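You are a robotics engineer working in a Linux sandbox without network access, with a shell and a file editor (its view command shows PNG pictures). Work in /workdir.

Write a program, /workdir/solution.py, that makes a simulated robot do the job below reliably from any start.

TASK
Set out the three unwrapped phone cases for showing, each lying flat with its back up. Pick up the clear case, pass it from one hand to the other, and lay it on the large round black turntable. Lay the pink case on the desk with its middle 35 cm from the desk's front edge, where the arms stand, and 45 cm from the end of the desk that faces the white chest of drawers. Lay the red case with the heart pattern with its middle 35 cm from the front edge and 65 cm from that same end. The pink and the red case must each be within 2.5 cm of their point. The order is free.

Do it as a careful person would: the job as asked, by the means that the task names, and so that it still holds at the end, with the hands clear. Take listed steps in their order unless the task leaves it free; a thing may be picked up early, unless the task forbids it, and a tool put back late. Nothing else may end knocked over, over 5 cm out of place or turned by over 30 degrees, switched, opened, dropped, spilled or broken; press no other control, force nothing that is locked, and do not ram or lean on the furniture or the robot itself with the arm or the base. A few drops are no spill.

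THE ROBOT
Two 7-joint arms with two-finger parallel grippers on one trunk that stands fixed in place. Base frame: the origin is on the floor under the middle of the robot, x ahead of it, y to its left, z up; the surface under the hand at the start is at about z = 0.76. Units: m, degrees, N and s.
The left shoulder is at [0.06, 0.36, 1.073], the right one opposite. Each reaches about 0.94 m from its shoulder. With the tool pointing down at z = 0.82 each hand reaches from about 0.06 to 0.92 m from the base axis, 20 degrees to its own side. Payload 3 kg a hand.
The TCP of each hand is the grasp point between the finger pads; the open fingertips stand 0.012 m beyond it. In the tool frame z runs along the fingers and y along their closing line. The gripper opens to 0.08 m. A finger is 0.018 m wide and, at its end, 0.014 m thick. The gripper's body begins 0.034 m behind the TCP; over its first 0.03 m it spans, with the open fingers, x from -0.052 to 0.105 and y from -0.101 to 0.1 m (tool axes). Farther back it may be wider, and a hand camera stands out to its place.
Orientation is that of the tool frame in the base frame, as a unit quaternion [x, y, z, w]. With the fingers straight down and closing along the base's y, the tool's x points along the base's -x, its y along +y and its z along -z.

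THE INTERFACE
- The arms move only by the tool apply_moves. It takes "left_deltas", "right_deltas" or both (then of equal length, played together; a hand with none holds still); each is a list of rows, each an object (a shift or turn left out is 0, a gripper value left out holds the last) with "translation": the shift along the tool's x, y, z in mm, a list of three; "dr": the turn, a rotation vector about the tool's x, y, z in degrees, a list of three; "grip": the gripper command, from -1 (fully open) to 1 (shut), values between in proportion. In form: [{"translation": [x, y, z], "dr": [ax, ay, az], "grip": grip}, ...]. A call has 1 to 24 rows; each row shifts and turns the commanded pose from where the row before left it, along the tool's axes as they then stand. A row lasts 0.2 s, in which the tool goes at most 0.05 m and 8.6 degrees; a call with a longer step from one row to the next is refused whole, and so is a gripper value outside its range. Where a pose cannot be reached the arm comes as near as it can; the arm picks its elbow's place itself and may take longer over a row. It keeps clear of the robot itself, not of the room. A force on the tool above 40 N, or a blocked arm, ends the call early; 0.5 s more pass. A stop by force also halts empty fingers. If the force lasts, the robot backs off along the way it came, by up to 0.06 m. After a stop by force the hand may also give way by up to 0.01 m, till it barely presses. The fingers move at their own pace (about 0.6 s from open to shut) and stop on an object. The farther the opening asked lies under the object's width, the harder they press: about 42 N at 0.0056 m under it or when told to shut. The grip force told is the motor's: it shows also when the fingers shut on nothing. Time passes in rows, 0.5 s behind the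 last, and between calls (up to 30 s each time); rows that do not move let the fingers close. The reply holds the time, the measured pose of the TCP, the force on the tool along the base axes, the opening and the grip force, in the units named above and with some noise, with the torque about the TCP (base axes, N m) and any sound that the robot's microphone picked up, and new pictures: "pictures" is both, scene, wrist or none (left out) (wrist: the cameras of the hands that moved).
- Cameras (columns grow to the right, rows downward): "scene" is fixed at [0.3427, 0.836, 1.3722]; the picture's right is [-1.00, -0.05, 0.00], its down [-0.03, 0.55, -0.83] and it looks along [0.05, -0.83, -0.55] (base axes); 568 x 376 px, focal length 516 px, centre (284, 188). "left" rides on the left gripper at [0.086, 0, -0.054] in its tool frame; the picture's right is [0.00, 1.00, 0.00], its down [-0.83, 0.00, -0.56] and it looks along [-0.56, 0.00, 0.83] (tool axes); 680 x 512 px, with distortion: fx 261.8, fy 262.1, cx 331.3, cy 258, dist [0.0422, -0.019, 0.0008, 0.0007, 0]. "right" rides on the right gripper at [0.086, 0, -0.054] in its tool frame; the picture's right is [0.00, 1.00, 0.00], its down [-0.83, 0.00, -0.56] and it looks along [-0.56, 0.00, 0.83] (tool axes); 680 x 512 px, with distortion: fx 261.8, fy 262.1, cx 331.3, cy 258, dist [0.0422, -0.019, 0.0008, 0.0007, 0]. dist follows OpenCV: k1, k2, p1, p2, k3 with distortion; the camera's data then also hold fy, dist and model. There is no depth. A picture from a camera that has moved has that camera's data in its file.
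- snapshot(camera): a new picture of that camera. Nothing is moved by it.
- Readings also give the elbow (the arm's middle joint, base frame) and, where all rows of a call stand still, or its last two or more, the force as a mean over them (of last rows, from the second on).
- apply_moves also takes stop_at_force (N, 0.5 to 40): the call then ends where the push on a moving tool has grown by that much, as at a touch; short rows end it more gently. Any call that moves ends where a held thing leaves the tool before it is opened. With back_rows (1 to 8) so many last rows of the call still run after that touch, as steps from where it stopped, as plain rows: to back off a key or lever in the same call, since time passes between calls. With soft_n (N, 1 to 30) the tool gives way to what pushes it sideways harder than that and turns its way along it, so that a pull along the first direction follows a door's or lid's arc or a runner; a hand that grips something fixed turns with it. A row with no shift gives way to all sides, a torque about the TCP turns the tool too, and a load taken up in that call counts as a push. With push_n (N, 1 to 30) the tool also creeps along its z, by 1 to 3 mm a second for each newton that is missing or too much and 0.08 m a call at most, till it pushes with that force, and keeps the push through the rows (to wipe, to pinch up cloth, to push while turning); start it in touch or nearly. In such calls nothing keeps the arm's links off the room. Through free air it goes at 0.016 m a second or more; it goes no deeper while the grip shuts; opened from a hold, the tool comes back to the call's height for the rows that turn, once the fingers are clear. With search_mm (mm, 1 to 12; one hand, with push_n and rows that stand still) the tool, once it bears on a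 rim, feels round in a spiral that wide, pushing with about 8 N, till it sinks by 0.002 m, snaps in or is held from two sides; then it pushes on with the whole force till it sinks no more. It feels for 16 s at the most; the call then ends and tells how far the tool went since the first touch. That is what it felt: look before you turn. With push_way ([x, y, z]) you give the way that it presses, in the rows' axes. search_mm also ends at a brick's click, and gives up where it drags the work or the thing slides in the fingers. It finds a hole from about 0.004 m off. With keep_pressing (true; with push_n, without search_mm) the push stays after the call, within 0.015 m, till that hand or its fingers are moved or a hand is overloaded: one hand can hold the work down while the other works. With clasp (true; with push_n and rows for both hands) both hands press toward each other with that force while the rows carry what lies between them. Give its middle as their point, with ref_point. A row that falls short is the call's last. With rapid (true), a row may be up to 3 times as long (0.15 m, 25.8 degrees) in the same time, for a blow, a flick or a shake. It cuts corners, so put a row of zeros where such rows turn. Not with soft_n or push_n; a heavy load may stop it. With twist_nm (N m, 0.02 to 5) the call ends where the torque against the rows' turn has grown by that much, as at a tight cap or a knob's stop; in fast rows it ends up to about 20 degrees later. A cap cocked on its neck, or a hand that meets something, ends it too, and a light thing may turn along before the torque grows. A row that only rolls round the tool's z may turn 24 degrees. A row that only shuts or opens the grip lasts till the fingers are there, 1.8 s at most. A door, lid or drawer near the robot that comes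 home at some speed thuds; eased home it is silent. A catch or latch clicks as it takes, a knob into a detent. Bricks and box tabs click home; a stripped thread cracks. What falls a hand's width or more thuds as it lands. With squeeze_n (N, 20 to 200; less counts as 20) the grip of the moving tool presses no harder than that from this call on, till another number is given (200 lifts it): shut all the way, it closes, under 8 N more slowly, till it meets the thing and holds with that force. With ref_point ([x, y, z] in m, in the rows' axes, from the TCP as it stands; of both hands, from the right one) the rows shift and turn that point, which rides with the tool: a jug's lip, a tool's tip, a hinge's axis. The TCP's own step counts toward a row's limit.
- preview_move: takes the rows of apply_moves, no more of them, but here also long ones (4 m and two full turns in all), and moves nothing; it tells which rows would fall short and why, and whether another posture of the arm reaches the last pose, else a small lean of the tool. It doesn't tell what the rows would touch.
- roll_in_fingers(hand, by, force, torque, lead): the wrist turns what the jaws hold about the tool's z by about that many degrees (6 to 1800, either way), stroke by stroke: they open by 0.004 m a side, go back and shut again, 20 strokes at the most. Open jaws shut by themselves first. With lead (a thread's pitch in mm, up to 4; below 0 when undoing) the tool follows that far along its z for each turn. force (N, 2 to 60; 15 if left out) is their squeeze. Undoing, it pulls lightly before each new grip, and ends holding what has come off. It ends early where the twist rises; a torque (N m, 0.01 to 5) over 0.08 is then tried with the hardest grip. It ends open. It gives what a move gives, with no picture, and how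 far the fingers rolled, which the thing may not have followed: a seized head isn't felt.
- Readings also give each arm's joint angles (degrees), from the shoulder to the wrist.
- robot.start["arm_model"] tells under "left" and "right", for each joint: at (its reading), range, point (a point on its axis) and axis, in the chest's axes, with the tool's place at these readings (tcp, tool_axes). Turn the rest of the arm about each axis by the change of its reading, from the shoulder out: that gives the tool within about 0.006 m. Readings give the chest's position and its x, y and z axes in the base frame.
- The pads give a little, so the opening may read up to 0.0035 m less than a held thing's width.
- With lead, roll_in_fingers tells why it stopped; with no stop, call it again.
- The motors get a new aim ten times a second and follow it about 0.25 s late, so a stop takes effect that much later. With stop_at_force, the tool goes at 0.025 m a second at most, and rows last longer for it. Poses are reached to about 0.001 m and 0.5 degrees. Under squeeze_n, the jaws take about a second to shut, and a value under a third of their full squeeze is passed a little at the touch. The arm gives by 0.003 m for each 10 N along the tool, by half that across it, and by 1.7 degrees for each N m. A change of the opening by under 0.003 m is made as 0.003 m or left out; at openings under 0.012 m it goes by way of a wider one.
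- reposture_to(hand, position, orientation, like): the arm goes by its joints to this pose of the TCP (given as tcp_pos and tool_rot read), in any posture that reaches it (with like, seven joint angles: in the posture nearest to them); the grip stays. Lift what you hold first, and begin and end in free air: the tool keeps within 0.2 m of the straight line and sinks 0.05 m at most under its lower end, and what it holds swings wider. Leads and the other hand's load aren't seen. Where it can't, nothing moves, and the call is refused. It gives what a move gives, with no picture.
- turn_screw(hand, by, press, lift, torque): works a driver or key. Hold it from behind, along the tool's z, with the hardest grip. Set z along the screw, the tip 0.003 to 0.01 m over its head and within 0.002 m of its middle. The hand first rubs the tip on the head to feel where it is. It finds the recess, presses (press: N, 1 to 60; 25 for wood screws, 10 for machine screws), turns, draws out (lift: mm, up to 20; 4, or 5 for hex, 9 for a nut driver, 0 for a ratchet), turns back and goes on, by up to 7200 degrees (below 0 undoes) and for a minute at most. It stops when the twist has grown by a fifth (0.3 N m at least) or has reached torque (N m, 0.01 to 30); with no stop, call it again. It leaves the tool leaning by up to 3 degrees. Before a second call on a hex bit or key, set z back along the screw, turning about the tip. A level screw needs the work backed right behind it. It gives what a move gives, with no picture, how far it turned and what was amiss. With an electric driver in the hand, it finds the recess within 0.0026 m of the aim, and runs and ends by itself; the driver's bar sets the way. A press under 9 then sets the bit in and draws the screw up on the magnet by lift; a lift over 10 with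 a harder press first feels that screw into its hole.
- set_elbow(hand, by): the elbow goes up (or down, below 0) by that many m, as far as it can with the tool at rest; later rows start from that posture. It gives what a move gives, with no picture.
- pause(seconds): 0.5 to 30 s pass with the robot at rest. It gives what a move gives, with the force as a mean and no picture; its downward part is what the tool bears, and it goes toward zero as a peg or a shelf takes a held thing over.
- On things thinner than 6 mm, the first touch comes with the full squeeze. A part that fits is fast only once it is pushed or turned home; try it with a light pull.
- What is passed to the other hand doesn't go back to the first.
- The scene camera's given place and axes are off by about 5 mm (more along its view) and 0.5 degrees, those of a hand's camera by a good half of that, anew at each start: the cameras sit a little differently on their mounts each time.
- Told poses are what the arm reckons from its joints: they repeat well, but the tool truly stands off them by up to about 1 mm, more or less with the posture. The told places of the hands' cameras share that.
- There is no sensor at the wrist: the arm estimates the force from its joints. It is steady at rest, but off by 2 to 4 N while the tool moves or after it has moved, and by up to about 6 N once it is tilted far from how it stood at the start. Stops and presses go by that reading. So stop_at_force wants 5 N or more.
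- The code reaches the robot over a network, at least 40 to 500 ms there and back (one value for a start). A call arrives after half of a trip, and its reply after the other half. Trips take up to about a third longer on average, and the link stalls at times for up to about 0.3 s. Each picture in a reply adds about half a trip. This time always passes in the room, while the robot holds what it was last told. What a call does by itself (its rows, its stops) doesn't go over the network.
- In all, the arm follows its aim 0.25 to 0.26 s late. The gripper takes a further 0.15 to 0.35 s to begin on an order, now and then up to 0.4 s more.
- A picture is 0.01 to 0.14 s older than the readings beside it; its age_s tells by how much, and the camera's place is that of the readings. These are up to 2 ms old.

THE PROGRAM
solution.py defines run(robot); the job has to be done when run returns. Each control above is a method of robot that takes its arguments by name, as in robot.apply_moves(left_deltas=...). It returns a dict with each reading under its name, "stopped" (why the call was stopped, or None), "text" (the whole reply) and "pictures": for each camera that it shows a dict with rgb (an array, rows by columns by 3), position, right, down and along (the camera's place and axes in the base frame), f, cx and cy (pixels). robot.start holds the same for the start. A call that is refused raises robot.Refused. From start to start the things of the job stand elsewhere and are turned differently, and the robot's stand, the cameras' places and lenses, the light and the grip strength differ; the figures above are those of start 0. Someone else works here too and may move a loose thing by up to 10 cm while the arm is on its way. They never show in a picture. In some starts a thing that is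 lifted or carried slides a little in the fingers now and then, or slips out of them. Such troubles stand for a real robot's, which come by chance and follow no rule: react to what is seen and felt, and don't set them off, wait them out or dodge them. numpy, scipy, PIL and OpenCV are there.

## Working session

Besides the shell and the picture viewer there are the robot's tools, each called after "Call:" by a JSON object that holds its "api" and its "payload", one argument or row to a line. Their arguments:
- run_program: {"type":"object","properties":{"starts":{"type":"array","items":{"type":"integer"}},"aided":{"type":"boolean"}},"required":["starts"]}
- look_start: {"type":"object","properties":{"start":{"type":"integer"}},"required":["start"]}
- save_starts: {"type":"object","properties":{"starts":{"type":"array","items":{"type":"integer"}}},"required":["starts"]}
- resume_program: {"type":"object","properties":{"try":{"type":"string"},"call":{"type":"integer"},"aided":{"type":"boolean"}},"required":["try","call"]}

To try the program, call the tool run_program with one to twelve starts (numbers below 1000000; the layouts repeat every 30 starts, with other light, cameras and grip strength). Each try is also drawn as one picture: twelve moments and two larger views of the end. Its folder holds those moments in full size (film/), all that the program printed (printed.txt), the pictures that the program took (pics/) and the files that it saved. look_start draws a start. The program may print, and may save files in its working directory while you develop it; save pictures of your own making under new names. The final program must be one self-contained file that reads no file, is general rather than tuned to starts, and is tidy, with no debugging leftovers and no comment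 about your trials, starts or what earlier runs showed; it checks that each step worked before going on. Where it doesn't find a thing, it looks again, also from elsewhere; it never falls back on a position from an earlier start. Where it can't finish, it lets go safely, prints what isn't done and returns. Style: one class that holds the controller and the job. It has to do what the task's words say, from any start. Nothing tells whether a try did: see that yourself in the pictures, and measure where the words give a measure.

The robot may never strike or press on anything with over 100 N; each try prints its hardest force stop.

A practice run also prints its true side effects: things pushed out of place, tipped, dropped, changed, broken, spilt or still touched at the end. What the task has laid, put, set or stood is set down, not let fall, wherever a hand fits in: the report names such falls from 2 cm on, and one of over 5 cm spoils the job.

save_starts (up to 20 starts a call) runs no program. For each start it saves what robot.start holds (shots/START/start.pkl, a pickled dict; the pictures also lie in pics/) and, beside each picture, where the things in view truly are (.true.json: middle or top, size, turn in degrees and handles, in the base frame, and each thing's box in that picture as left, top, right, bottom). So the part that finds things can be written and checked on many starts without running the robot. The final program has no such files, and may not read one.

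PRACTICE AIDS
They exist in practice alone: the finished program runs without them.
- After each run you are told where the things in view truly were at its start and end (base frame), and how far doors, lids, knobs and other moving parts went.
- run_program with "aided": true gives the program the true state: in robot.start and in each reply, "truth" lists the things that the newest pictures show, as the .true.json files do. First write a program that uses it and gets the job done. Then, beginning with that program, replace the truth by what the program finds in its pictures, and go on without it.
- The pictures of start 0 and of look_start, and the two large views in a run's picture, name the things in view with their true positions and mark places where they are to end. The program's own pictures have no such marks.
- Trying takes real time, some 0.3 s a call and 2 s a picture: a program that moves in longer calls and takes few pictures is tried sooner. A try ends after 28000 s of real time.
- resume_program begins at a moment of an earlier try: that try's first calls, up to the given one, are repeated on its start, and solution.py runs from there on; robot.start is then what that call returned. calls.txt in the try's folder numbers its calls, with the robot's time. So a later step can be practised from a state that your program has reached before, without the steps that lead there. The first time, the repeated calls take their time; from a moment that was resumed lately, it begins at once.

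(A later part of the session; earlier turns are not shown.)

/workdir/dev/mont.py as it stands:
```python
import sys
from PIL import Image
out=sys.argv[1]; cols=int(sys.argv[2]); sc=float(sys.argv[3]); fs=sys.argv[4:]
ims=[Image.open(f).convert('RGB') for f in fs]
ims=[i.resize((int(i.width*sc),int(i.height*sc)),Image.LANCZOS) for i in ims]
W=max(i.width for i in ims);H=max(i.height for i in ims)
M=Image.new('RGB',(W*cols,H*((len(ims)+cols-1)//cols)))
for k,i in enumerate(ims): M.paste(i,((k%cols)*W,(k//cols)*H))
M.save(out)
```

Call:
{"api": "run_program", "payload": {
  "starts": [0],
  "aided": true
}}

```text
start 0: the program ran to its end; ended at 47 s after 37 calls; force stops 0; side effects: case pink is still touched; picture: runs/006_start0/film.png
truly, at the start (base frame, m): clear argyle phone case middle [0.33, 0.045, 0.766], turned -90.0 degrees; turntable top [0.76, -0.195, 0.799], turned -90.0 degrees; pink argyle phone case middle [0.394, -0.061, 0.766], turned -90.0 degrees; right side of the desk top [0.59, -0.05, 0.76], turned -90.0 degrees; red heart phone case middle [0.379, 0.254, 0.766], turned -90.0 degrees; desk middle [0.571, 0.45, 0.38], turned -90.0 degrees; microfibre cloth middle [0.544, -0.252, 0.761], its own corners [[0.468, -0.186, 0.761], [0.479, -0.324, 0.761], [0.616, -0.317, 0.761], [0.605, -0.18, 0.761]], 100% lying open; spray pump middle [0.525, -0.435, 0.891], slid to -0.0 (shut 0.0, open 0.006); printer 7 key middle [0.666, -0.358, 0.813], slid to -0.0 (shut 0.0, open 0.002); turntable power key middle [0.682, -0.195, 0.776], slid to -0.0 (shut 0.0, open 0.002); printer 4 key middle [0.691, -0.358, 0.813], slid to -0.0 (shut 0.0, open 0.002); printer 8 key middle [0.666, -0.386, 0.813], slid to -0.0 (shut 0.0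, open 0.002); printer 1 key middle [0.716, -0.358, 0.813], slid to -0.0 (shut 0.0, open 0.002); printer 5 key middle [0.691, -0.386, 0.813], slid to -0.0 (shut 0.0, open 0.002); screen cleaner spray middle [0.525, -0.435, 0.819], turned -90.0 degrees; printer 9 key middle [0.666, -0.414, 0.813], slid to -0.0 (shut 0.0, open 0.002)
truly, at the end (base frame, m): clear argyle phone case middle [0.33, 0.045, 0.766], turned -90.0 degrees; turntable top [0.76, -0.195, 0.799], turned -90.0 degrees; pink argyle phone case middle [0.399, -0.061, 0.866], turned -90.0 degrees; right side of the desk top [0.59, -0.05, 0.76], turned -90.0 degrees; red heart phone case middle [0.379, 0.254, 0.766], turned -90.0 degrees; desk middle [0.571, 0.45, 0.38], turned -90.0 degrees; microfibre cloth middle [0.544, -0.252, 0.761], its own corners [[0.468, -0.186, 0.761], [0.479, -0.324, 0.761], [0.616, -0.317, 0.761], [0.605, -0.18, 0.761]], 100% lying open; red flower phone case middle [0.716, 0.308, 0.767], turned -84.0 degrees; red flower case bag middle [0.713, 0.307, 0.767]; black dragon phone case middle [0.726, 0.423, 0.767], turned -87.0 degrees; black dragon case bag middle [0.724, 0.423, 0.766]; volume up key middle [0.493, 0.434, 0.764], slid to -0.0 (shut 0.0, open 0.001); volume down key middle [0.481, 0.434, 0.764], slid to -0.0 (shut 0.0, open 0.001); turntable platter middle [0.76, -0.195, 0.796], turned to -0.0 degrees (shut 0.0, open 360.0); display turntable middle [0.76, -0.195, 0.775], turned -90.0 degrees; phone middle [0.45, 0.475, 0.765], turned -90.0 degrees
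truly, parts that move: spray pump slides from 0 (shut) to 6 (open) mm: -0 at the start, -0 to -0 on the way, -0 at the end; printer 7 key slides from 0 (shut) to 2 (open) mm: -0 at the start, -0 to -0 on the way, -0 at the end; turntable power key slides from 0 (shut) to 2 (open) mm: -0 at the start, -0 to -0 on the way, -0 at the end; printer 4 key slides from 0 (shut) to 2 (open) mm: -0 at the start, -0 to -0 on the way, -0 at the end; printer 8 key slides from 0 (shut) to 2 (open) mm: -0 at the start, -0 to -0 on the way, -0 at the end; printer 1 key slides from 0 (shut) to 2 (open) mm: -0 at the start, -0 to -0 on the way, -0 at the end; printer 5 key slides from 0 (shut) to 2 (open) mm: -0 at the start, -0 to -0 on the way, -0 at the end; printer 9 key slides from 0 (shut) to 2 (open) mm: -0 at the start, -0 to -0 on the way, -0 at the end
841] err [-0.1  0.4 14.1] 0.4 F [-1.1, -0.4, 0.5] q [21.6, 25.7, 11.9, 135.0, -14.3, 20.1, -44.3]
##### 0.004 0 tip z 0.7721
   TRUE [0.394, -0.06, 0.766] -90.0 0 [0.76, 0.772]
right at [ 0.4699 -0.0677  0.7946] err [ 0.1 -0.7 -0.4] 0.1 F [-0.9, 1.0, -2.0] q [21.4, 24.0, 12.2, 135.4, -14.0, 21.7, -44.3]
right at [ 0.4616 -0.0654  0.7924] err [-0.2  0.6  0.4] 0.5 F [1.5, 1.9, 1.8] q [21.7, 23.9, 12.6, 136.1, -13.8, 21.5, -43.9]
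stopped stopped in row 6 (right hand): the force on the tool changed by as much as was asked; the commanded pose now lies on the row's line, as far along as the tool got
right at [ 0.4619 -0.0653  0.7837] err [ 0.1  0.7 13.7] 0.5 F [-1.3, 0.0, 0.4] q [22.0, 25.3, 12.1, 135.6, -14.4, 20.7, -43.5]
##### -0.004 0 tip z 0.7717
   TRUE [0.394, -0.061, 0.766] -90.0 0 [0.76, 0.772]
right at [ 0.4616 -0.0662  0.7945] err [-0.2 -0.2 -0.5] 0.5 F [-1.0, 1.4, 0.6] q [21.5, 23.4, 12.6, 136.8, -14.0, 20.4, -43.8]
right at [ 0.4651 -0.0668  0.7923] err [-0.7  0.2  0.3] 0.4 F [0.5, 0.6, 0.3] q [21.9, 24.0, 12.0, 136.0, -14.6, 20.9, -43.4]
stopped stopped in row 12 (right hand): the force on the tool changed by as much as was asked; the commanded pose now lies on the row's line, as far along as the tool got
right at [ 0.4664 -0.0669  0.7724] err [0.6 0.1 2.4] 0.3 F [0.6, 1.3, -0.4] q [22.5, 27.3, 11.0, 134.8, -15.6, 19.3, -42.9]
##### 0 0 tip z 0.7604
   TRUE [0.394, -0.061, 0.766] -90.0 0 [0.76, 0.772]
right width 0.0133 41.9 [-0.1, 0.6, -0.9]
   TRUE [0.399, -0.06, 0.766] -90.0 0 [0.76, 0.773]
right at [ 0.4664 -0.0674  0.8725] err [ 0.  -0.5  0.1] 0.4 F [1.1, 1.6, -0.1] q [17.2, 12.1, 17.9, 137.4, -6.5, 31.0, -49.7]
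   TRUE [0.399, -0.061, 0.866] -90.0 1 [0.859, 0.873]
clock: 45.0
left_tcp_pos: [0.6004, 0.3196, 1.0287]
left_tool_rot: [0.0, 1.0, 0.0, 0.0]
left_ft_force: [-0.8, -0.9, 1.0]
left_wrist_torque: [0.11, -0.11, 0.0]
left_gripper_width: 0.0799
left_grasp_force: 0.0
left_joint angles: [5.4, 1.5, -1.1, 123.2, 0.1, 55.2, 4.2]
left_elbow: [0.151, 0.3528, 1.3868]
right_tcp_pos: [0.4664, -0.0674, 0.8725]
right_tool_rot: [-0.706, 0.708, 0.003, 0.002]
right_ft_force: [1.1, 1.6, -0.1]
right_wrist_torque: [-0.48, 0.06, -0.06]
right_gripper_width: 0.0133
right_grasp_force: 41.6
right_joint angles: [17.2, 12.1, 17.9, 137.4, -6.5, 31.0, -49.7]
right_elbow: [0.1892, -0.2938, 1.365]
right joints allow a turn about the tool's z of: [180.0, -190.0]
chest position: [-0.0002, 0.0, 1.0731]
chest axes: [[1.0, 0.0, 0.0], [0.0, 1.0, 0.0001], [0.0, -0.0001, 1.0]]
```

```bash
cd /workdir; grep -E "####|TRUE" runs/006_start0/printed.txt; cd runs/006_start0/pics; ls *.png; python3 /workdir/dev/mont.py /workdir/dev/o.png 2 1.1 $(ls *right.png | tail -3) $(ls *scene.png | tail -1)
```

```text
##### 0 0 tip z 0.7715
   TRUE [0.394, -0.061, 0.766] -90.0 0 [0.76, 0.772]
##### 0.002 0 tip z 0.7721
   TRUE [0.393, -0.061, 0.766] -90.0 0 [0.76, 0.772]
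##### -0.002 0 tip z 0.7717
   TRUE [0.394, -0.061, 0.766] -90.0 0 [0.76, 0.772]
##### 0.004 0 tip z 0.7721
   TRUE [0.394, -0.06, 0.766] -90.0 0 [0.76, 0.772]
##### -0.004 0 tip z 0.7717
   TRUE [0.394, -0.061, 0.766] -90.0 0 [0.76, 0.772]
##### 0 0 tip z 0.7604
   TRUE [0.394, -0.061, 0.766] -90.0 0 [0.76, 0.772]
   TRUE [0.399, -0.06, 0.766] -90.0 0 [0.76, 0.773]
   TRUE [0.399, -0.061, 0.866] -90.0 1 [0.859, 0.873]
000_left.png
000_right.png
000_scene.png
006_right.png
007_scene.png
011_right.png
013_scene.png
017_right.png
019_scene.png
023_right.png
025_scene.png
029_right.png
031_scene.png
036_right.png
037_scene.png
039_right.png
040_scene.png
042_right.png
043_scene.png
```

View /workdir/dev/o.png

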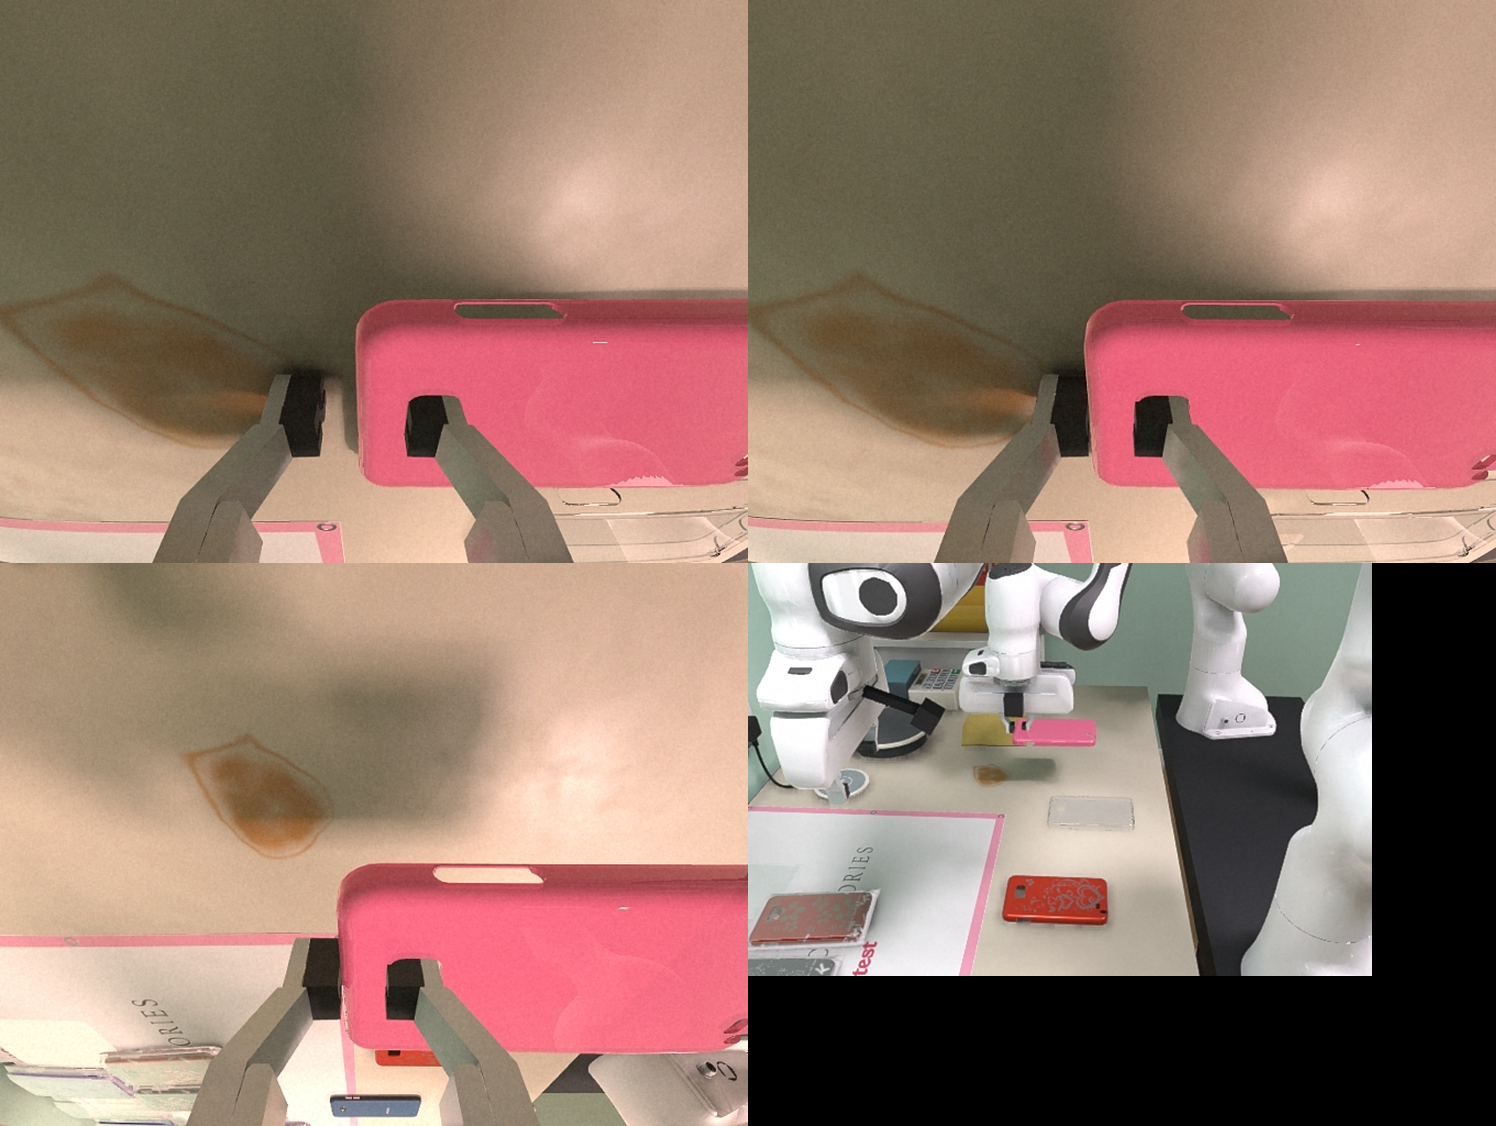

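```bash
cd /workdir; cat > dev/kin.py <<'E'
import numpy as np, pickle
from scipy.spatial.transform import Rotation as Rot
class Arm:
    def __init__(s,m,chest=np.array([0,0,1.0731])):
        s.at=np.array(m['at']); s.rng=np.array(m['range']); s.pt=np.array(m['point'])+chest
        s.ax=np.array(m['axis']); s.ax/=np.linalg.norm(s.ax,axis=1)[:,None]
        s.tcp=np.array(m['tcp'])+chest; s.R=Rot.from_matrix(np.array(m['tool_axes']).T).as_matrix()
    def fk(s,q):
        R=np.eye(3);t=np.zeros(3);P=[];A=[]
        for i in range(7):
            p=R@s.pt[i]+t;a=R@s.ax[i];P.append(p);A.append(a)
            Q=Rot.from_rotvec(a*np.radians(q[i]-s.at[i])).as_matrix()
            R=Q@R;t=Q@(t-p)+p
        return R@s.tcp+t,R@s.R,np.array(P),np.array(A)
    def ik(s,p,R,q0,it=80,bias=None):
        q=np.array(q0,float); mid=s.rng.mean(1); half=(s.rng[:,1]-s.rng[:,0])/2
        for k in range(it):
            pp,RR,P,A=s.fk(q)
            e=np.r_[p-pp,0.3*Rot.from_matrix(R@RR.T).as_rotvec()]
            J=np.vstack([np.cross(A,pp-P).T,0.3*A.T])
            Ji=J.T@np.linalg.inv(J@J.T+1e-4*np.eye(6))
            u=(q-mid)/half
            dq=Ji@e+(np.eye(7)-Ji@J)@(-0.15*u**3*(k<it-10))
            dq=np.degrees(dq); dq*=min(1,15/np.abs(dq).max())
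            q=np.clip(q+dq,s.rng[:,0]+1,s.rng[:,1]-1)
        return q,np.linalg.norm(e)
def load():
    d=pickle.load(open('/workdir/shots/0/start.pkl','rb'))
    return {h:Arm(d['arm_model'][h]) for h in ('left','right')}
E
cat > dev/k1.py <<'E'
from kin import *
A=load()
np.set_printoptions(suppress=True,precision=3,linewidth=150)
def frame(z,y):
    z=np.array(z,float);z/=np.linalg.norm(z);y=np.array(y,float);y-=z*(y@z);y/=np.linalg.norm(y)
    return np.c_[np.cross(y,z),y,z]
def show(tag,h,p,R):
    q,e=A[h].ik(np.array(p),R,A[h].at)
    P=A[h].fk(q)[2]
    print(tag,h,q.round(0),round(e,4),'elbow',P[3],'wrist',P[5],'cam side',R[:,0].round(2))
for slope in (25,35,45):
  for az in (90,60,45):
    # es: from bottom end to top end, pointing left/forward and down
    a=np.radians(az);t=np.radians(slope)
    es=np.array([np.cos(a)*np.cos(t),np.sin(a)*np.cos(t),-np.sin(t)])
    en=np.array([np.cos(a)*np.sin(t),np.sin(a)*np.sin(t),np.cos(t)])
    c=np.array([0.5,0.0,0.9])
    print('slope',slope,'az',az)
    for sd in (1,-1):
        show(' ','left',c+0.067*es+0.006*en,frame(-en,-sd*es))
        show(' ','right',c-0.067*es,frame(es,sd*en))
print('lay')
for az in (-35,0,35):
  for slope,z in ((28,0.866),(45,0.823)):
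    a=np.radians(az);t=np.radians(slope)
    es=np.array([np.cos(a)*np.cos(t),np.sin(a)*np.cos(t),-np.sin(t)])
    en=np.array([np.cos(a)*np.sin(t),np.sin(a)*np.sin(t),np.cos(t)])
    for sd in (1,-1):
        show(f'{az} {slope} {sd}','right',[0.76-0.07*np.cos(a),-0.195-0.07*np.sin(a),z],frame(es,sd*en))
E
cd dev; python3 k1.py
```

```text
slope 25 az 90
  left [ -25.   23.   55.  139.   14.   16. -167.] 0.0 elbow [0.24  0.369 1.346] wrist [0.414 0.168 1.057] cam side [ 1. -0.  0.]
  right [  5.  12.  16. 137.  91.  56. -55.] 0.0 elbow [ 0.201 -0.326  1.366] wrist [ 0.45  -0.218  1.081] cam side [-1.  0. -0.]
  left [ 21.  14.  11. 136.  49.  25. -12.] 0.0 elbow [0.197 0.289 1.361] wrist [0.414 0.134 1.072] cam side [-1.  0. -0.]
  right [ -35.   55.   50.  114. -129.  -32.  -46.] 0.0175 elbow [ 0.334 -0.475  1.209] wrist [ 0.561 -0.275  0.958] cam side [ 1. -0.  0.]
slope 25 az 60
  left [ 92.  57. -76. 118.  82.  83. 118.] 0.0606 elbow [0.128 0.081 1.228] wrist [0.496 0.105 1.093] cam side [ 0.87 -0.5  -0.  ]
  right [ 21.   3.  11. 147. 139.  40. -70.] 0.0 elbow [ 0.147 -0.31   1.384] wrist [ 0.367 -0.169  1.091] cam side [-0.87  0.5   0.  ]
  left [ 16.  21.  12. 123.  32.  42. -27.] 0.0 elbow [0.236 0.291 1.34 ] wrist [0.489 0.138 1.082] cam side [-0.87  0.5   0.  ]
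  right [ -64.   85.   74.  141. -152.   20.  -32.] 0.0 elbow [ 0.269 -0.611  1.078] wrist [ 0.431 -0.269  0.974] cam side [ 0.87 -0.5  -0.  ]
slope 25 az 45
  left [ 85.  53. -69. 110.  72.  83. 118.] 0.0149 elbow [0.161 0.098 1.24 ] wrist [0.526 0.09  1.097] cam side [ 0.71 -0.71  0.  ]
  right [ 29.   2.   8. 148. 163.  35. -84.] 0.0278 elbow [ 0.135 -0.304  1.386] wrist [ 0.344 -0.143  1.095] cam side [-0.71  0.71 -0.  ]
  left [ 15.  25.  13. 115.  24.  51. -35.] 0.0 elbow [0.256 0.287 1.324] wrist [0.523 0.126 1.086] cam side [-0.71  0.71 -0.  ]
  right [   0.    2.   37.  149. -163.   36.   94.] 0.1484 elbow [ 0.138 -0.31   1.386] wrist [ 0.341 -0.147  1.093] cam side [ 0.71 -0.71  0.  ]
slope 35 az 90
  left [ -28.   29.   59.  139.   36.   12. -190.] 0.0 elbow [0.261 0.388 1.329] wrist [0.414 0.164 1.045] cam side [ 1. -0.  0.]
  right [ 10.   8.  15. 137.  85.  47. -45.] 0.0 elbow [ 0.179 -0.318  1.374] wrist [ 0.438 -0.189  1.108] cam side [-1.  0.  0.]
  left [ 16.  16.  16. 135.  69.  27. -32.] 0.0 elbow [0.212 0.294 1.354] wrist [0.425 0.139 1.062] cam side [-1.  0.  0.]
  right [  41.    8.  -16.  137.   87.   50. -208.] 0.0913 elbow [ 0.17  -0.297  1.374] wrist [ 0.438 -0.188  1.109] cam side [ 1. -0.  0.]
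slope 35 az 60
  left [ 82.  47. -65. 117.  80.  81. 118.] 0.0456 elbow [0.168 0.116 1.261] wrist [0.514 0.13  1.076] cam side [ 0.87 -0.5   0.  ]
  right [ 24.   2.  12. 143. 131.  26. -58.] 0.0 elbow [ 0.138 -0.306  1.386] wrist [ 0.369 -0.134  1.119] cam side [-0.87  0.5   0.  ]
  left [ 13.  24.  14. 121.  42.  47. -37.] 0.0 elbow [0.253 0.297 1.329] wrist [0.506 0.151 1.066] cam side [-0.87  0.5   0.  ]
  right [ -34.   30.   59.  155.  -23.  -32. -115.] 0.0172 elbow [ 0.262 -0.412  1.324] wrist [ 0.332 -0.215  0.992] cam side [ 0.87 -0.5   0.  ]
slope 35 az 45
  left [ 75.  48. -59. 108.  71.  85. 118.] 0.0092 elbow [0.198 0.126 1.254] wrist [0.55  0.112 1.08 ] cam side [ 0.71 -0.71  0.  ]
  right [ 40.   2.  -1. 141. 163.  19. -79.] 0.0095 elbow [ 0.134 -0.299  1.385] wrist [ 0.364 -0.112  1.128] cam side [-0.71  0.71  0.  ]
  left [ 13.  29.  13. 112.  32.  57. -41.] 0.0 elbow [0.275 0.292 1.31 ] wrist [0.545 0.138 1.069] cam side [-0.71  0.71  0.  ]
  right [ -57.   54.   83.  145. -148.   29.    5.] 0.0 elbow [ 0.272 -0.537  1.248] wrist [ 0.406 -0.218  1.063] cam side [ 0.71 -0.71  0.  ]
slope 45 az 90
  left [  -2.   21.   32.  134.   79.   29. -208.] 0.094 elbow [0.242 0.324 1.342] wrist [0.439 0.153 1.048] cam side [ 1. -0.  0.]
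  right [ 14.   6.  15. 136.  74.  39. -32.] 0.0 elbow [ 0.165 -0.312  1.379] wrist [ 0.426 -0.16   1.127] cam side [-1.  0.  0.]
  left [ 10.  19.  19. 133.  82.  33. -47.] 0.0 elbow [0.231 0.302 1.345] wrist [0.44  0.153 1.049] cam side [-1.  0.  0.]
  right [  19.    6.    9.  136.   74.   39. -208.] 0.0231 elbow [ 0.163 -0.309  1.379] wrist [ 0.426 -0.16   1.127] cam side [ 1. -0.  0.]
slope 45 az 60
  left [ 68.  40. -51. 116.  78.  80. 118.] 0.0323 elbow [0.209 0.157 1.281] wrist [0.53  0.152 1.055] cam side [ 0.87 -0.5   0.  ]
  right [ 27.   3.  14. 139. 113.  14. -38.] 0.0 elbow [ 0.137 -0.299  1.385] wrist [ 0.362 -0.1    1.132] cam side [-0.87  0.5   0.  ]
  left [  9.  28.  15. 119.  49.  53. -44.] 0.0 elbow [0.272 0.305 1.315] wrist [0.523 0.165 1.047] cam side [-0.87  0.5   0.  ]
  right [-14.  15.  35. 147. -55. -25. -73.] 0.0 elbow [ 0.213 -0.349  1.362] wrist [ 0.395 -0.232  1.034] cam side [ 0.87 -0.5   0.  ]
slope 45 az 45
  left [ 64.  45. -49. 105.  70.  89. 118.] 0.0046 elbow [0.233 0.152 1.256] wrist [0.571 0.132 1.058] cam side [ 0.71 -0.71  0.  ]
  right [ 67.   5. -24. 134. 147.   5. -56.] 0.0 elbow [ 0.131 -0.276  1.381] wrist [ 0.365 -0.066  1.146] cam side [-0.71  0.71  0.  ]
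  left [ 10.  34.  14. 108.  38.  64. -46.] 0.0 elbow [0.294 0.297 1.292] wrist [0.565 0.151 1.048] cam side [-0.71  0.71  0.  ]
  right [ -54.   44.   83.  142. -125.   23.   -7.] 0.0 elbow [ 0.259 -0.498  1.292] wrist [ 0.419 -0.204  1.086] cam side [ 0.71 -0.71  0.  ]
lay
-35 28 1 right [ 96.  98. -77. 110.  71.  27. 118.] 0.0659 elbow [ 0.107 -0.043  1.011] wrist [ 0.491 -0.067  0.932] cam side [ 0.57  0.82 -0.  ]
-35 28 -1 right [ 42.  37. -17. 109. -88.  44.  49.] 0.0 elbow [ 0.264 -0.211  1.279] wrist [ 0.545 -0.116  1.021] cam side [-0.57 -0.82  0.  ]
-35 45 1 right [ 90.  93. -73. 106.  75.  33. 118.] 0.0223 elbow [ 0.139 -0.046  1.033] wrist [ 0.513 -0.079  0.917] cam side [0.57 0.82 0.  ]
-35 45 -1 right [ 36.  40. -16. 106. -71.  30.  33.] 0.0 elbow [ 0.286 -0.224  1.266] wrist [ 0.568 -0.151  1.003] cam side [-0.57 -0.82  0.  ]
0 28 1 right [ 30.  43.  -8. 127.  25. -32.  90.] 0.1193 elbow [ 0.303 -0.23   1.249] wrist [ 0.455 -0.195  0.889] cam side [-0.  1.  0.]
0 28 -1 right [ -20.   35.   37.  120. -150.   39.   53.] 0.0 elbow [ 0.296 -0.395  1.296] wrist [ 0.54  -0.248  1.025] cam side [ 0. -1.  0.]
0 45 1 right [ 16.  43.   9. 120.  41. -32.  66.] 0.0051 elbow [ 0.32  -0.271  1.25 ] wrist [ 0.487 -0.16   0.912] cam side [-0.  1.  0.]
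0 45 -1 right [ -20.   41.   34.  113. -129.   26.   31.] 0.0 elbow [ 0.319 -0.406  1.266] wrist [ 0.576 -0.271  1.001] cam side [ 0. -1. -0.]
35 28 1 right [ -2.  30.  11. 117. 135.  31. -68.] 0.0 elbow [ 0.288 -0.353  1.307] wrist [ 0.566 -0.291  1.035] cam side [-0.57  0.82  0.  ]
35 28 -1 right [ -64.   87.   69.  110. -145.   13.  -35.] 0.0 elbow [ 0.267 -0.612  1.058] wrist [ 0.575 -0.413  0.918] cam side [ 0.57 -0.82 -0.  ]
35 45 1 right [ 11.  35.   2. 110. 117.  17. -46.] 0.0 elbow [ 0.306 -0.311  1.283] wrist [ 0.584 -0.243  1.014] cam side [-0.57  0.82  0.  ]
35 45 -1 right [-21.  46.  23. 120. -39. -22. -94.] 0.0 elbow [ 0.333 -0.431  1.238] wrist [ 0.528 -0.35   0.907] cam side [ 0.57 -0.82  0.  ]
```

```bash
cd /workdir; cat > dev/k2.py <<'E'
from kin import *
A=load()
np.set_printoptions(suppress=True,precision=3,linewidth=150)
def frame(z,y):
    z=np.array(z,float);z/=np.linalg.norm(z);y=np.array(y,float);y-=z*(y@z);y/=np.linalg.norm(y)
    return np.c_[np.cross(y,z),y,z]
def show(tag,h,p,R,q0=None):
    q,e=A[h].ik(np.array(p),R,A[h].at if q0 is None else q0)
    P=A[h].fk(q)[2]
    print(tag,h,q.round(0),round(e,4),'elbow',P[3],'wrist',P[5],'cam side',R[:,0].round(2)); return q
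for slope in (30,):
  for az in (-90,-75,-60):
    a=np.radians(az);t=np.radians(slope)
    es=np.array([np.cos(a)*np.cos(t),np.sin(a)*np.cos(t),-np.sin(t)])
    en=np.array([np.cos(a)*np.sin(t),np.sin(a)*np.sin(t),np.cos(t)])
    c=np.array([0.5,0.0,0.86])
    print('slope',slope,'az',az)
    for sd in (1,-1):
        show(f' {sd}','right',c+0.067*es+0.006*en,frame(-en,-sd*es))
    q=show(' ','left',c-0.067*es,frame(es,-en))
print('lay')
for tt in [(0.76,-0.145),(0.81,-0.245),(0.76,-0.295),(0.81,-0.295)]:
 for az in (-90,-75,-60,-50):
  qq=q
  for slope,z in ((28,0.866),(42,0.825)):
    a=np.radians(az);t=np.radians(slope)
    es=np.array([np.cos(a)*np.cos(t),np.sin(a)*np.cos(t),-np.sin(t)])
    en=np.array([np.cos(a)*np.sin(t),np.sin(a)*np.sin(t),np.cos(t)])
    d=0.06 if slope==28 else 0.05
    qq=show(f'{tt} {az} {slope}','left',[tt[0]-d*np.cos(a),tt[1]-d*np.sin(a),z],frame(es,-en),qq)
E
cd dev; python3 k2.py
```

```text
slope 30 az -90
 1 right [ 14.  22.  19. 134.  63.  21. -28.] 0.0 elbow [ 0.236 -0.288  1.339] wrist [ 0.422 -0.129  1.032] cam side [-1. -0.  0.]
 -1 right [ -37.   46.   57.  137.  -41.   12. -132.] 0.0 elbow [ 0.308 -0.461  1.26 ] wrist [ 0.441 -0.221  0.978] cam side [1. 0. 0.]
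  left [  6.  16.  17. 136.  91.  50. -56.] 0.0 elbow [0.22  0.32  1.355] wrist [0.451 0.201 1.06 ] cam side [-1. -0.  0.]
slope 30 az -75
 1 right [ 12.  24.  17. 129.  48.  30. -30.] 0.0 elbow [ 0.251 -0.293  1.33 ] wrist [ 0.459 -0.142  1.033] cam side [-0.97 -0.26 -0.  ]
 -1 right [ 84.  42. -59. 125.  85.  63. 118.] 0.0891 elbow [ 0.155 -0.125  1.279] wrist [ 0.468 -0.123  1.042] cam side [0.97 0.26 0.  ]
  left [ 13.  12.  15. 141. 114.  42. -62.] 0.0 elbow [0.193 0.308 1.367] wrist [0.409 0.181 1.064] cam side [-0.97 -0.26 -0.  ]
slope 30 az -60
 1 right [ 11.  28.  16. 121.  36.  40. -34.] 0.0 elbow [ 0.269 -0.295  1.316] wrist [ 0.498 -0.142  1.035] cam side [-0.87 -0.5  -0.  ]
 -1 right [ 82.  50. -62. 117.  81.  75. 118.] 0.044 elbow [ 0.169 -0.107  1.248] wrist [ 0.506 -0.115  1.046] cam side [0.87 0.5  0.  ]
  left [ 25.   9.   8. 144. 140.  37. -71.] 0.0 elbow [0.172 0.295 1.373] wrist [0.378 0.155 1.069] cam side [-0.87 -0.5  -0.  ]
lay
(0.76, -0.145) -90 28 left [ 16.  63.  14.  63.  65.  50. -23.] 0.0 elbow [0.36  0.252 1.146] wrist [0.679 0.082 0.993] cam side [-1. -0. -0.]
(0.76, -0.145) -90 42 left [ 22.  67.  10.  57.  51.  46. -10.] 0.0 elbow [0.355 0.227 1.12 ] wrist [0.673 0.049 0.974] cam side [-1. -0.  0.]
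(0.76, -0.145) -75 28 left [ 16.  56.  19.  77.  80.  31. -31.] 0.0 elbow [0.346 0.251 1.186] wrist [0.629 0.05  1.003] cam side [-0.97 -0.26  0.  ]
(0.76, -0.145) -75 42 left [24. 60. 10. 71. 62. 28. -9.] 0.0 elbow [0.34  0.216 1.159] wrist [0.626 0.021 0.974] cam side [-0.97 -0.26  0.  ]
(0.76, -0.145) -60 28 left [ 20.  53.  19.  79. 107.  17. -45.] 0.0 elbow [0.332 0.231 1.201] wrist [0.599 0.009 1.018] cam side [-0.87 -0.5   0.  ]
(0.76, -0.145) -60 42 left [30. 58.  8. 75. 76. 14. -8.] 0.0 elbow [0.323 0.193 1.172] wrist [ 0.587 -0.019  0.973] cam side [-0.87 -0.5   0.  ]
(0.76, -0.145) -50 28 left [ 38.  51.  -2.  79. 132.  17. -49.] 0.0 elbow [0.298 0.181 1.207] wrist [ 0.58  -0.02   1.022] cam side [-0.77 -0.64  0.  ]
(0.76, -0.145) -50 42 left [37. 58.  3. 74. 87.  7. -6.] 0.0 elbow [0.307 0.169 1.169] wrist [ 0.566 -0.05   0.971] cam side [-0.77 -0.64 -0.  ]
(0.81, -0.245) -90 28 left [17. 92. 58. 24.  3. 49.  5.] 0.0455 elbow [0.339 0.2   1.017] wrist [0.684 0.021 0.959] cam side [-1. -0. -0.]
(0.81, -0.245) -90 42 left [21. 90. 43. 24.  1. 49. 14.] 0.0625 elbow [0.334 0.194 1.012] wrist [0.672 0.003 0.951] cam side [-1. -0.  0.]
(0.81, -0.245) -75 28 left [17. 88. 52. 37.  9. 27. 12.] 0.0063 elbow [0.346 0.206 1.035] wrist [ 0.654 -0.021  0.949] cam side [-0.97 -0.26  0.  ]
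(0.81, -0.245) -75 42 left [21. 85. 38. 37.  3. 31. 27.] 0.0296 elbow [0.342 0.199 1.035] wrist [ 0.649 -0.025  0.937] cam side [-0.97 -0.26  0.  ]
(0.81, -0.245) -60 28 left [33. 77. 13. 41. 68. 15.  0.] 0.0 elbow [0.322 0.165 1.066] wrist [ 0.612 -0.079  0.963] cam side [-0.87 -0.5   0.  ]
(0.81, -0.245) -60 42 left [28. 89. 29. 29.  1. 23. 47.] 0.0147 elbow [0.321 0.174 1.009] wrist [ 0.627 -0.054  0.917] cam side [-0.87 -0.5   0.  ]
(0.81, -0.245) -50 28 left [38. 78. 11. 40. 69.  4.  7.] 0.0 elbow [0.308 0.148 1.059] wrist [ 0.584 -0.111  0.953] cam side [-0.77 -0.64  0.  ]
(0.81, -0.245) -50 42 left [35. 91. 14. 23.  4. 20. 65.] 0.0068 elbow [0.306 0.164 0.986] wrist [ 0.612 -0.069  0.906] cam side [-0.77 -0.64 -0.  ]
(0.76, -0.295) -90 28 left [25. 92. 52. 21.  9. 46.  6.] 0.0285 elbow [0.318 0.17  1.01 ] wrist [ 0.65  -0.034  0.957] cam side [-1. -0. -0.]
(0.76, -0.295) -90 42 left [27. 92. 41. 21.  2. 47. 17.] 0.0475 elbow [0.314 0.167 1.003] wrist [ 0.639 -0.047  0.947] cam side [-1. -0.  0.]
(0.76, -0.295) -75 28 left [33. 80. 16. 37. 59. 28. -0.] 0.0 elbow [0.319 0.162 1.052] wrist [ 0.612 -0.084  0.964] cam side [-0.97 -0.26  0.  ]
(0.76, -0.295) -75 42 left [33. 95. 37. 14.  1. 37. 33.] 0.0175 elbow [0.291 0.149 0.978] wrist [ 0.611 -0.073  0.93 ] cam side [-0.97 -0.26  0.  ]
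(0.76, -0.295) -60 28 left [39. 75. 13. 44. 73.  9. -3.] 0.0 elbow [0.302 0.141 1.078] wrist [ 0.564 -0.131  0.967] cam side [-0.87 -0.5   0.  ]
(0.76, -0.295) -60 42 left [36. 91. 22. 23.  5. 23. 54.] 0.0029 elbow [0.295 0.149 0.99 ] wrist [ 0.587 -0.102  0.911] cam side [-0.87 -0.5   0.  ]
(0.76, -0.295) -50 28 left [43. 78. 11. 41. 70. -2.  9.] 0.0 elbow [0.286 0.125 1.062] wrist [ 0.533 -0.16   0.951] cam side [-0.77 -0.64  0.  ]
(0.76, -0.295) -50 42 left [45. 87. -4. 31. 25. 16. 65.] 0.0 elbow [0.291 0.139 1.008] wrist [ 0.566 -0.122  0.904] cam side [-0.77 -0.64 -0.  ]
(0.81, -0.295) -90 28 left [22. 92. 55. 23.  5. 46.  7.] 0.0704 elbow [0.327 0.182 1.014] wrist [ 0.664 -0.014  0.96 ] cam side [-1. -0. -0.]
(0.81, -0.295) -90 42 left [25. 91. 41. 23.  1. 47. 16.] 0.0888 elbow [0.323 0.178 1.008] wrist [ 0.654 -0.026  0.95 ] cam side [-1. -0.  0.]
(0.81, -0.295) -75 28 left [22. 91. 54. 30.  2. 27. 17.] 0.0375 elbow [0.327 0.18  1.02 ] wrist [ 0.636 -0.051  0.944] cam side [-0.97 -0.26  0.  ]
(0.81, -0.295) -75 42 left [26. 88. 37. 30.  1. 32. 31.] 0.0604 elbow [0.325 0.176 1.019] wrist [ 0.632 -0.054  0.936] cam side [-0.97 -0.26  0.  ]
(0.81, -0.295) -60 28 left [33. 96. 44. 16.  2. 18. 35.] 0.0184 elbow [0.285 0.142 0.981] wrist [ 0.599 -0.086  0.922] cam side [-0.87 -0.5   0.  ]
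(0.81, -0.295) -60 42 left [35. 95. 25. 16.  1. 27. 52.] 0.0408 elbow [0.293 0.154 0.973] wrist [ 0.606 -0.077  0.919] cam side [-0.87 -0.5   0.  ]
(0.81, -0.295) -50 28 left [34. 88. 26. 31.  2.  2. 57.] 0.0193 elbow [0.304 0.153 1.008] wrist [ 0.583 -0.103  0.903] cam side [-0.77 -0.64  0.  ]
(0.81, -0.295) -50 42 left [36. 86. 13. 31.  1. 16. 70.] 0.0385 elbow [0.307 0.155 1.012] wrist [ 0.594 -0.093  0.91 ] cam side [-0.77 -0.64 -0.  ]
```

```bash
cd /workdir; cat > dev/lib2.py <<'E'
import numpy as np, cv2, json
from scipy.spatial.transform import Rotation as Rot
UP=np.array([0,0,1.])
def frame(z,y):
    z=np.array(z,float);z/=np.linalg.norm(z);y=np.array(y,float);y=y-z*(y@z);y/=np.linalg.norm(y)
    return np.c_[np.cross(y,z),y,z]
def turn(ax,deg): return Rot.from_rotvec(np.array(ax,float)*np.radians(deg)).as_matrix()
def hd(deg): return np.array([np.cos(np.radians(deg)),np.sin(np.radians(deg)),0])
def G(w): return float(np.clip(1-2*w/0.08,-1,1))
NAMES={'pink':'pink argyle phone case','red':'red heart phone case','clear':'clear argyle phone case','tt':'turntable','desk':'desk'}
def truth(r,name):
    for t in r['truth']:
        if t['name']==NAMES[name]: return t
class Ctl:
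    def __init__(s,robot):
        s.r=robot; s.last=robot.start; s.verbose=True
    def pose(s,h):
        return np.array(s.last[h+'_tcp_pos'],float),Rot.from_quat(s.last[h+'_tool_rot']).as_matrix()
    def rows(s,h,poses,step=0.04,ang=8):
        p0,R0=s.pose(h); out=[]
        for p,R in poses:
            p=np.array(p,float)
            rv=Rot.from_matrix(R0.T@R).as_rotvec()
            n=int(max(1,np.ceil(np.linalg.norm(p-p0)/step),np.ceil(np.degrees(np.linalg.norm(rv))/ang)))
            Rc=R0
            for i in range(n):
                out.append({'translation':list(map(float,Rc.T@(p-p0)/n*1000)),'dr':list(map(float,np.degrees(rv)/n))})
                Rc=Rc@Rot.from_rotvec(rv/n).as_matrix()
            p0,R0=p,R
        return out
    def path(s,h,poses,grip=None,step=0.04,ang=8,tag='',**kw):
        rows=s.rows(h,poses,step,ang)
        if grip is not None: rows[0]['grip']=grip
        for i in range(0,len(rows),24):
            s.last=s.r.apply_moves(**{h+'_deltas':rows[i:i+24]},**kw)
            if s.last['stopped']: break
        pp,RR=s.pose(h); p,R=poses[-1]
        if s.verbose: print(tag,h,pp.round(4),'err',((pp-p)*1000).round(1),round(np.degrees(Rot.from_matrix(RR.T@R).magnitude()),1),'F',s.last[h+'_ft_force'],'q',np.round(s.last[h+'_joint angles']).astype(int).tolist(),'w',s.last[h+'_gripper_width'],(s.last['stopped'] or '')[:90])
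        return s.last['stopped']
    def move(s,h,p,R=None,**kw):
        return s.path(h,[(np.array(p,float),s.pose(h)[1] if R is None else R)],**kw)
    def shift(s,h,d,**kw):
        return s.move(h,s.pose(h)[0]+d,**kw)
    def grip(s,h,w,**kw):
        s.last=s.r.apply_moves(**{h+'_deltas':[{'grip':G(w)}]},**kw)
        if s.verbose: print(h,'width',s.last[h+'_gripper_width'],s.last[h+'_grasp_force'],s.last[h+'_ft_force'],s.last['stopped'])
    def snap(s,cam): return s.r.snapshot(camera=cam)
    def true(s,name,cam='scene'):
        t=truth(s.snap(cam),name)
        if t is None: print('   TRUE: not seen'); return None
        print('   TRUE',name,t['centre'],t['yaw'],t['tilt'],t['foot_top_z']); return np.array(t['centre']),t['yaw']+90
    def insert(s,h,c,yaw,side,alpha=20,w=0.022,drag=0.010):
        es=hd(yaw); el=np.cross(UP,es)
        R0=frame(-UP,-side*es); R1=turn(el,-alpha)@R0
        heel=np.array([0,side*(w/2+0.014),0.012])
        tgt=np.array([c[0],c[1],0.772])+0.0505*es-0.006*el
        s.move(h,tgt+0.04*UP-R1@heel,R1,grip=G(w))
        s.move(h,tgt+0.006*UP-R1@heel,R1)
        st=s.move(h,tgt-0.007*UP-R1@heel,R1,step=0.002,stop_at_force=5)
        p,R=s.pose(h); H=p+R@heel
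        print('#### wedge depth',round((0.772-H[2])*1000,1),'heel off',((H-tgt)@es*1000).round(1))
        H=H+0.0007*UP
        poses=[(H-R1@heel,R1),(H-drag*es-R1@heel,R1)]
        H=H-drag*es
        for k in range(1,6):
            Rk=turn(el,-alpha*(1-k/5))@R0
            poses.append((H-0.0004*k*es-Rk@heel,Rk))
        s.path(h,poses,step=0.003,ang=4.1)
        p,R=s.pose(h)
        s.move(h,[p[0],p[1],0.770],R0,step=0.002,stop_at_force=5)
        print('#### tip z',round(s.pose(h)[0][2]-0.012,4))
E
cat > dev/e4.py <<'E'
def run(robot):
    c=Ctl(robot); h='right'
    pk=np.array(truth(robot.start,'pink')['centre']); yaw=0
    c.move(h,[0.45,-0.1,0.88],frame(-UP,-hd(0)))
    for ds,dl,dy in [(0,0,0),(2,0,0),(-2,0,0),(4,0,0),(-4,0,0),(0,3,0),(0,-3,0),(2,2,4),(-2,-2,-4),(0,5,0),(0,-5,0)]:
        print('#### ---- trial',ds,dl,dy)
        es=hd(yaw); el=np.cross(UP,es)
        hole=pk+0.052*es+ds*es/1000+dl*el/1000
        c.insert(h,hole-0.052*hd(yaw+dy),yaw+dy,1)
        c.shift(h,0.001*UP)
        c.grip(h,0)
        p,R=c.pose(h)
        c.move(h,[0.4664,-0.067,p[2]+0.01],frame(-UP,-hd(0)))
        c.move(h,[0.4664,-0.067,p[2]],frame(-UP,-hd(0)))
        c.grip(h,0.019)
        c.shift(h,0.04*UP,step=0.01)
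        pk,yaw=c.true('pink')
E
cat dev/lib2.py dev/e4.py > solution.py
```

```text
(no output)
```

Call:
{"api": "run_program", "payload": {
  "starts": [0],
  "aided": true
}}

```text
start 0: the program ran to its end; ended at 214 s after 133 calls; force stops 1, the hardest at 40 N; side effects: none; picture: runs/007_start0/film.png
truly, at the start (base frame, m): clear argyle phone case middle [0.33, 0.045, 0.766], turned -90.0 degrees; turntable top [0.76, -0.195, 0.799], turned -90.0 degrees; pink argyle phone case middle [0.394, -0.061, 0.766], turned -90.0 degrees; right side of the desk top [0.59, -0.05, 0.76], turned -90.0 degrees; red heart phone case middle [0.379, 0.254, 0.766], turned -90.0 degrees; desk middle [0.571, 0.45, 0.38], turned -90.0 degrees; microfibre cloth middle [0.544, -0.252, 0.761], its own corners [[0.468, -0.186, 0.761], [0.479, -0.324, 0.761], [0.616, -0.317, 0.761], [0.605, -0.18, 0.761]], 100% lying open; spray pump middle [0.525, -0.435, 0.891], slid to -0.0 (shut 0.0, open 0.006); printer 7 key middle [0.666, -0.358, 0.813], slid to -0.0 (shut 0.0, open 0.002); turntable power key middle [0.682, -0.195, 0.776], slid to -0.0 (shut 0.0, open 0.002); printer 4 key middle [0.691, -0.358, 0.813], slid to -0.0 (shut 0.0, open 0.002); printer 8 key middle [0.666, -0.386, 0.813], slid to -0.0 (shut 0.0, open 0.002); printer 1 key middle [0.716, -0.358, 0.813], slid to -0.0 (shut 0.0, open 0.002); printer 5 key middle [0.691, -0.386, 0.813], slid to -0.0 (shut 0.0, open 0.002); screen cleaner spray middle [0.525, -0.435, 0.819], turned -90.0 degrees; printer 9 key middle [0.666, -0.414, 0.813], slid to -0.0 (shut 0.0, open 0.002)
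truly, at the end (base frame, m): clear argyle phone case middle [0.33, 0.045, 0.766], turned -90.0 degrees; turntable top [0.76, -0.195, 0.799], turned -90.0 degrees; pink argyle phone case middle [0.397, -0.063, 0.766], turned -90.0 degrees; right side of the desk top [0.59, -0.05, 0.76], turned -90.0 degrees; red heart phone case middle [0.379, 0.254, 0.766], turned -90.0 degrees; desk middle [0.571, 0.45, 0.38], turned -90.0 degrees; microfibre cloth middle [0.544, -0.252, 0.761], its own corners [[0.468, -0.186, 0.761], [0.479, -0.324, 0.761], [0.616, -0.317, 0.761], [0.605, -0.18, 0.761]], 100% lying open; red flower phone case middle [0.716, 0.308, 0.767], turned -84.0 degrees; red flower case bag middle [0.713, 0.307, 0.767]; black dragon phone case middle [0.726, 0.423, 0.767], turned -87.0 degrees; black dragon case bag middle [0.724, 0.423, 0.766]; volume up key middle [0.493, 0.434, 0.764], slid to -0.0 (shut 0.0, open 0.001); volume down key middle [0.481, 0.434, 0.764], slid to -0.0 (shut 0.0, open 0.001); turntable platter middle [0.76, -0.195, 0.796], turned to -0.0 degrees (shut 0.0, open 360.0); display turntable middle [0.76, -0.195, 0.775], turned -90.0 degrees; phone middle [0.45, 0.475, 0.765], turned -90.0 degrees
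truly, parts that move: spray pump slides from 0 (shut) to 6 (open) mm: -0 at the start, -0 to -0 on the way, -0 at the end; printer 7 key slides from 0 (shut) to 2 (open) mm: -0 at the start, -0 to -0 on the way, -0 at the end; turntable power key slides from 0 (shut) to 2 (open) mm: -0 at the start, -0 to -0 on the way, -0 at the end; printer 4 key slides from 0 (shut) to 2 (open) mm: -0 at the start, -0 to -0 on the way, -0 at the end; printer 8 key slides from 0 (shut) to 2 (open) mm: -0 at the start, -0 to -0 on the way, -0 at the end; printer 1 key slides from 0 (shut) to 2 (open) mm: -0 at the start, -0 to -0 on the way, -0 at the end; printer 5 key slides from 0 (shut) to 2 (open) mm: -0 at the start, -0 to -0 on the way, -0 at the end; printer 9 key slides from 0 (shut) to 2 (open) mm: -0 at the start, -0 to -0 on the way, -0 at the end
s much as was asked; the 
#### wedge depth 3.7 heel off -0.1
 right [ 0.4606 -0.062   0.7815] err [ 0.2 -1.   0.5] 0.3 F [0.2, 1.2, 1.2] q [-4, 32, 35, 133, -44, 26, -22] w 0.022 
 right [ 0.4604 -0.0617  0.7724] err [-0.2  0.3  2.4] 0.3 F [-1.4, 0.6, 1.2] q [-3, 33, 34, 132, -45, 26, -22] w 0.022 stopped in row 6 (right hand): the force on the tool changed by as much as was asked; the 
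#### tip z 0.7604
 right [ 0.4605 -0.0619  0.7735] err [ 0.1 -0.2  0.1] 0.0 F [-0.7, 1.3, 1.4] q [-3, 33, 34, 133, -44, 26, -22] w 0.022 
right width 0.013 41.6 [-0.3, 0.8, 2.8] None
 right [ 0.4668 -0.067   0.7832] err [ 0.4  0.  -0.6] 0.4 F [-0.4, 0.0, 0.3] q [-5, 32, 36, 133, -43, 27, -24] w 0.013 
 right [ 0.4659 -0.0666  0.7741] err [-0.5  0.4  0.3] 0.2 F [0.6, -0.5, 1.8] q [-4, 33, 34, 132, -44, 26, -23] w 0.013 
right width 0.0191 0.0 [1.2, -0.5, 0.1] None
 right [ 0.4661 -0.0669  0.8135] err [ 0.2 -0.3 -0.7] 0.1 F [-0.7, 0.1, -1.6] q [-9, 28, 40, 135, -38, 29, -28] w 0.0191 
   TRUE pink [0.397, -0.064, 0.766] -90.0 0 [0.76, 0.772]
#### ---- trial 0 -5 0
 right [ 0.4674 -0.075   0.8325] err [0.5 0.  0.7] 0.3 F [0.7, 2.3, 0.6] q [8, 18, 22, 140, -73, 17, 8] w 0.022 
 right [ 0.4663 -0.0751  0.7976] err [-0.6 -0.1 -0.2] 0.2 F [0.0, -0.7, -0.1] q [11, 24, 19, 136, -83, 17, 17] w 0.022 
 right [ 0.4669 -0.0742  0.7916] err [0.  0.8 6.8] 0.3 F [0.0, 1.0, 1.9] q [11, 25, 18, 136, -84, 17, 18] w 0.022 stopped in row 6 (right hand): the force on the tool changed by as much as was asked; the 
#### wedge depth 0.2 heel off -0.0
 right [ 0.4605 -0.0751  0.785 ] err [ 0.  -0.9  0.5] 0.4 F [-1.0, 2.0, 1.1] q [-7, 31, 36, 135, -43, 26, -25] w 0.022 
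 right [ 0.4607 -0.0749  0.7837] err [ 0.2  0.2 13.7] 0.4 F [0.7, 0.7, 1.6] q [-6, 31, 36, 135, -43, 26, -24] w 0.022 stopped in row 2 (right hand): the force on the tool changed by as much as was asked; the 
#### tip z 0.7717
 right [ 0.4605 -0.0749  0.7849] err [-0.2  0.   0.2] 0.0 F [0.2, 0.1, 1.0] q [-6, 31, 36, 135, -43, 26, -24] w 0.022 
right width 0.0 32.9 [0.3, 0.1, 1.1] None
 right [ 0.4661 -0.0673  0.7955] err [-0.3 -0.3  0.6] 0.4 F [0.3, 0.3, -1.8] q [-7, 30, 38, 134, -41, 28, -26] w 0.0 
 right [ 0.4664 -0.0661  0.785 ] err [0.  0.9 0.1] 0.3 F [-0.7, 1.1, 0.7] q [-5, 32, 36, 133, -43, 27, -24] w 0.0 
right width 0.0191 0.0 [0.1, 2.1, -0.4] None
 right [ 0.467  -0.0672  0.8244] err [ 0.7 -0.4  0.2] 0.0 F [0.2, 0.8, -0.9] q [-10, 26, 42, 135, -36, 30, -29] w 0.0191 
   TRUE pink [0.397, -0.063, 0.766] -90.0 0 [0.76, 0.772]
```

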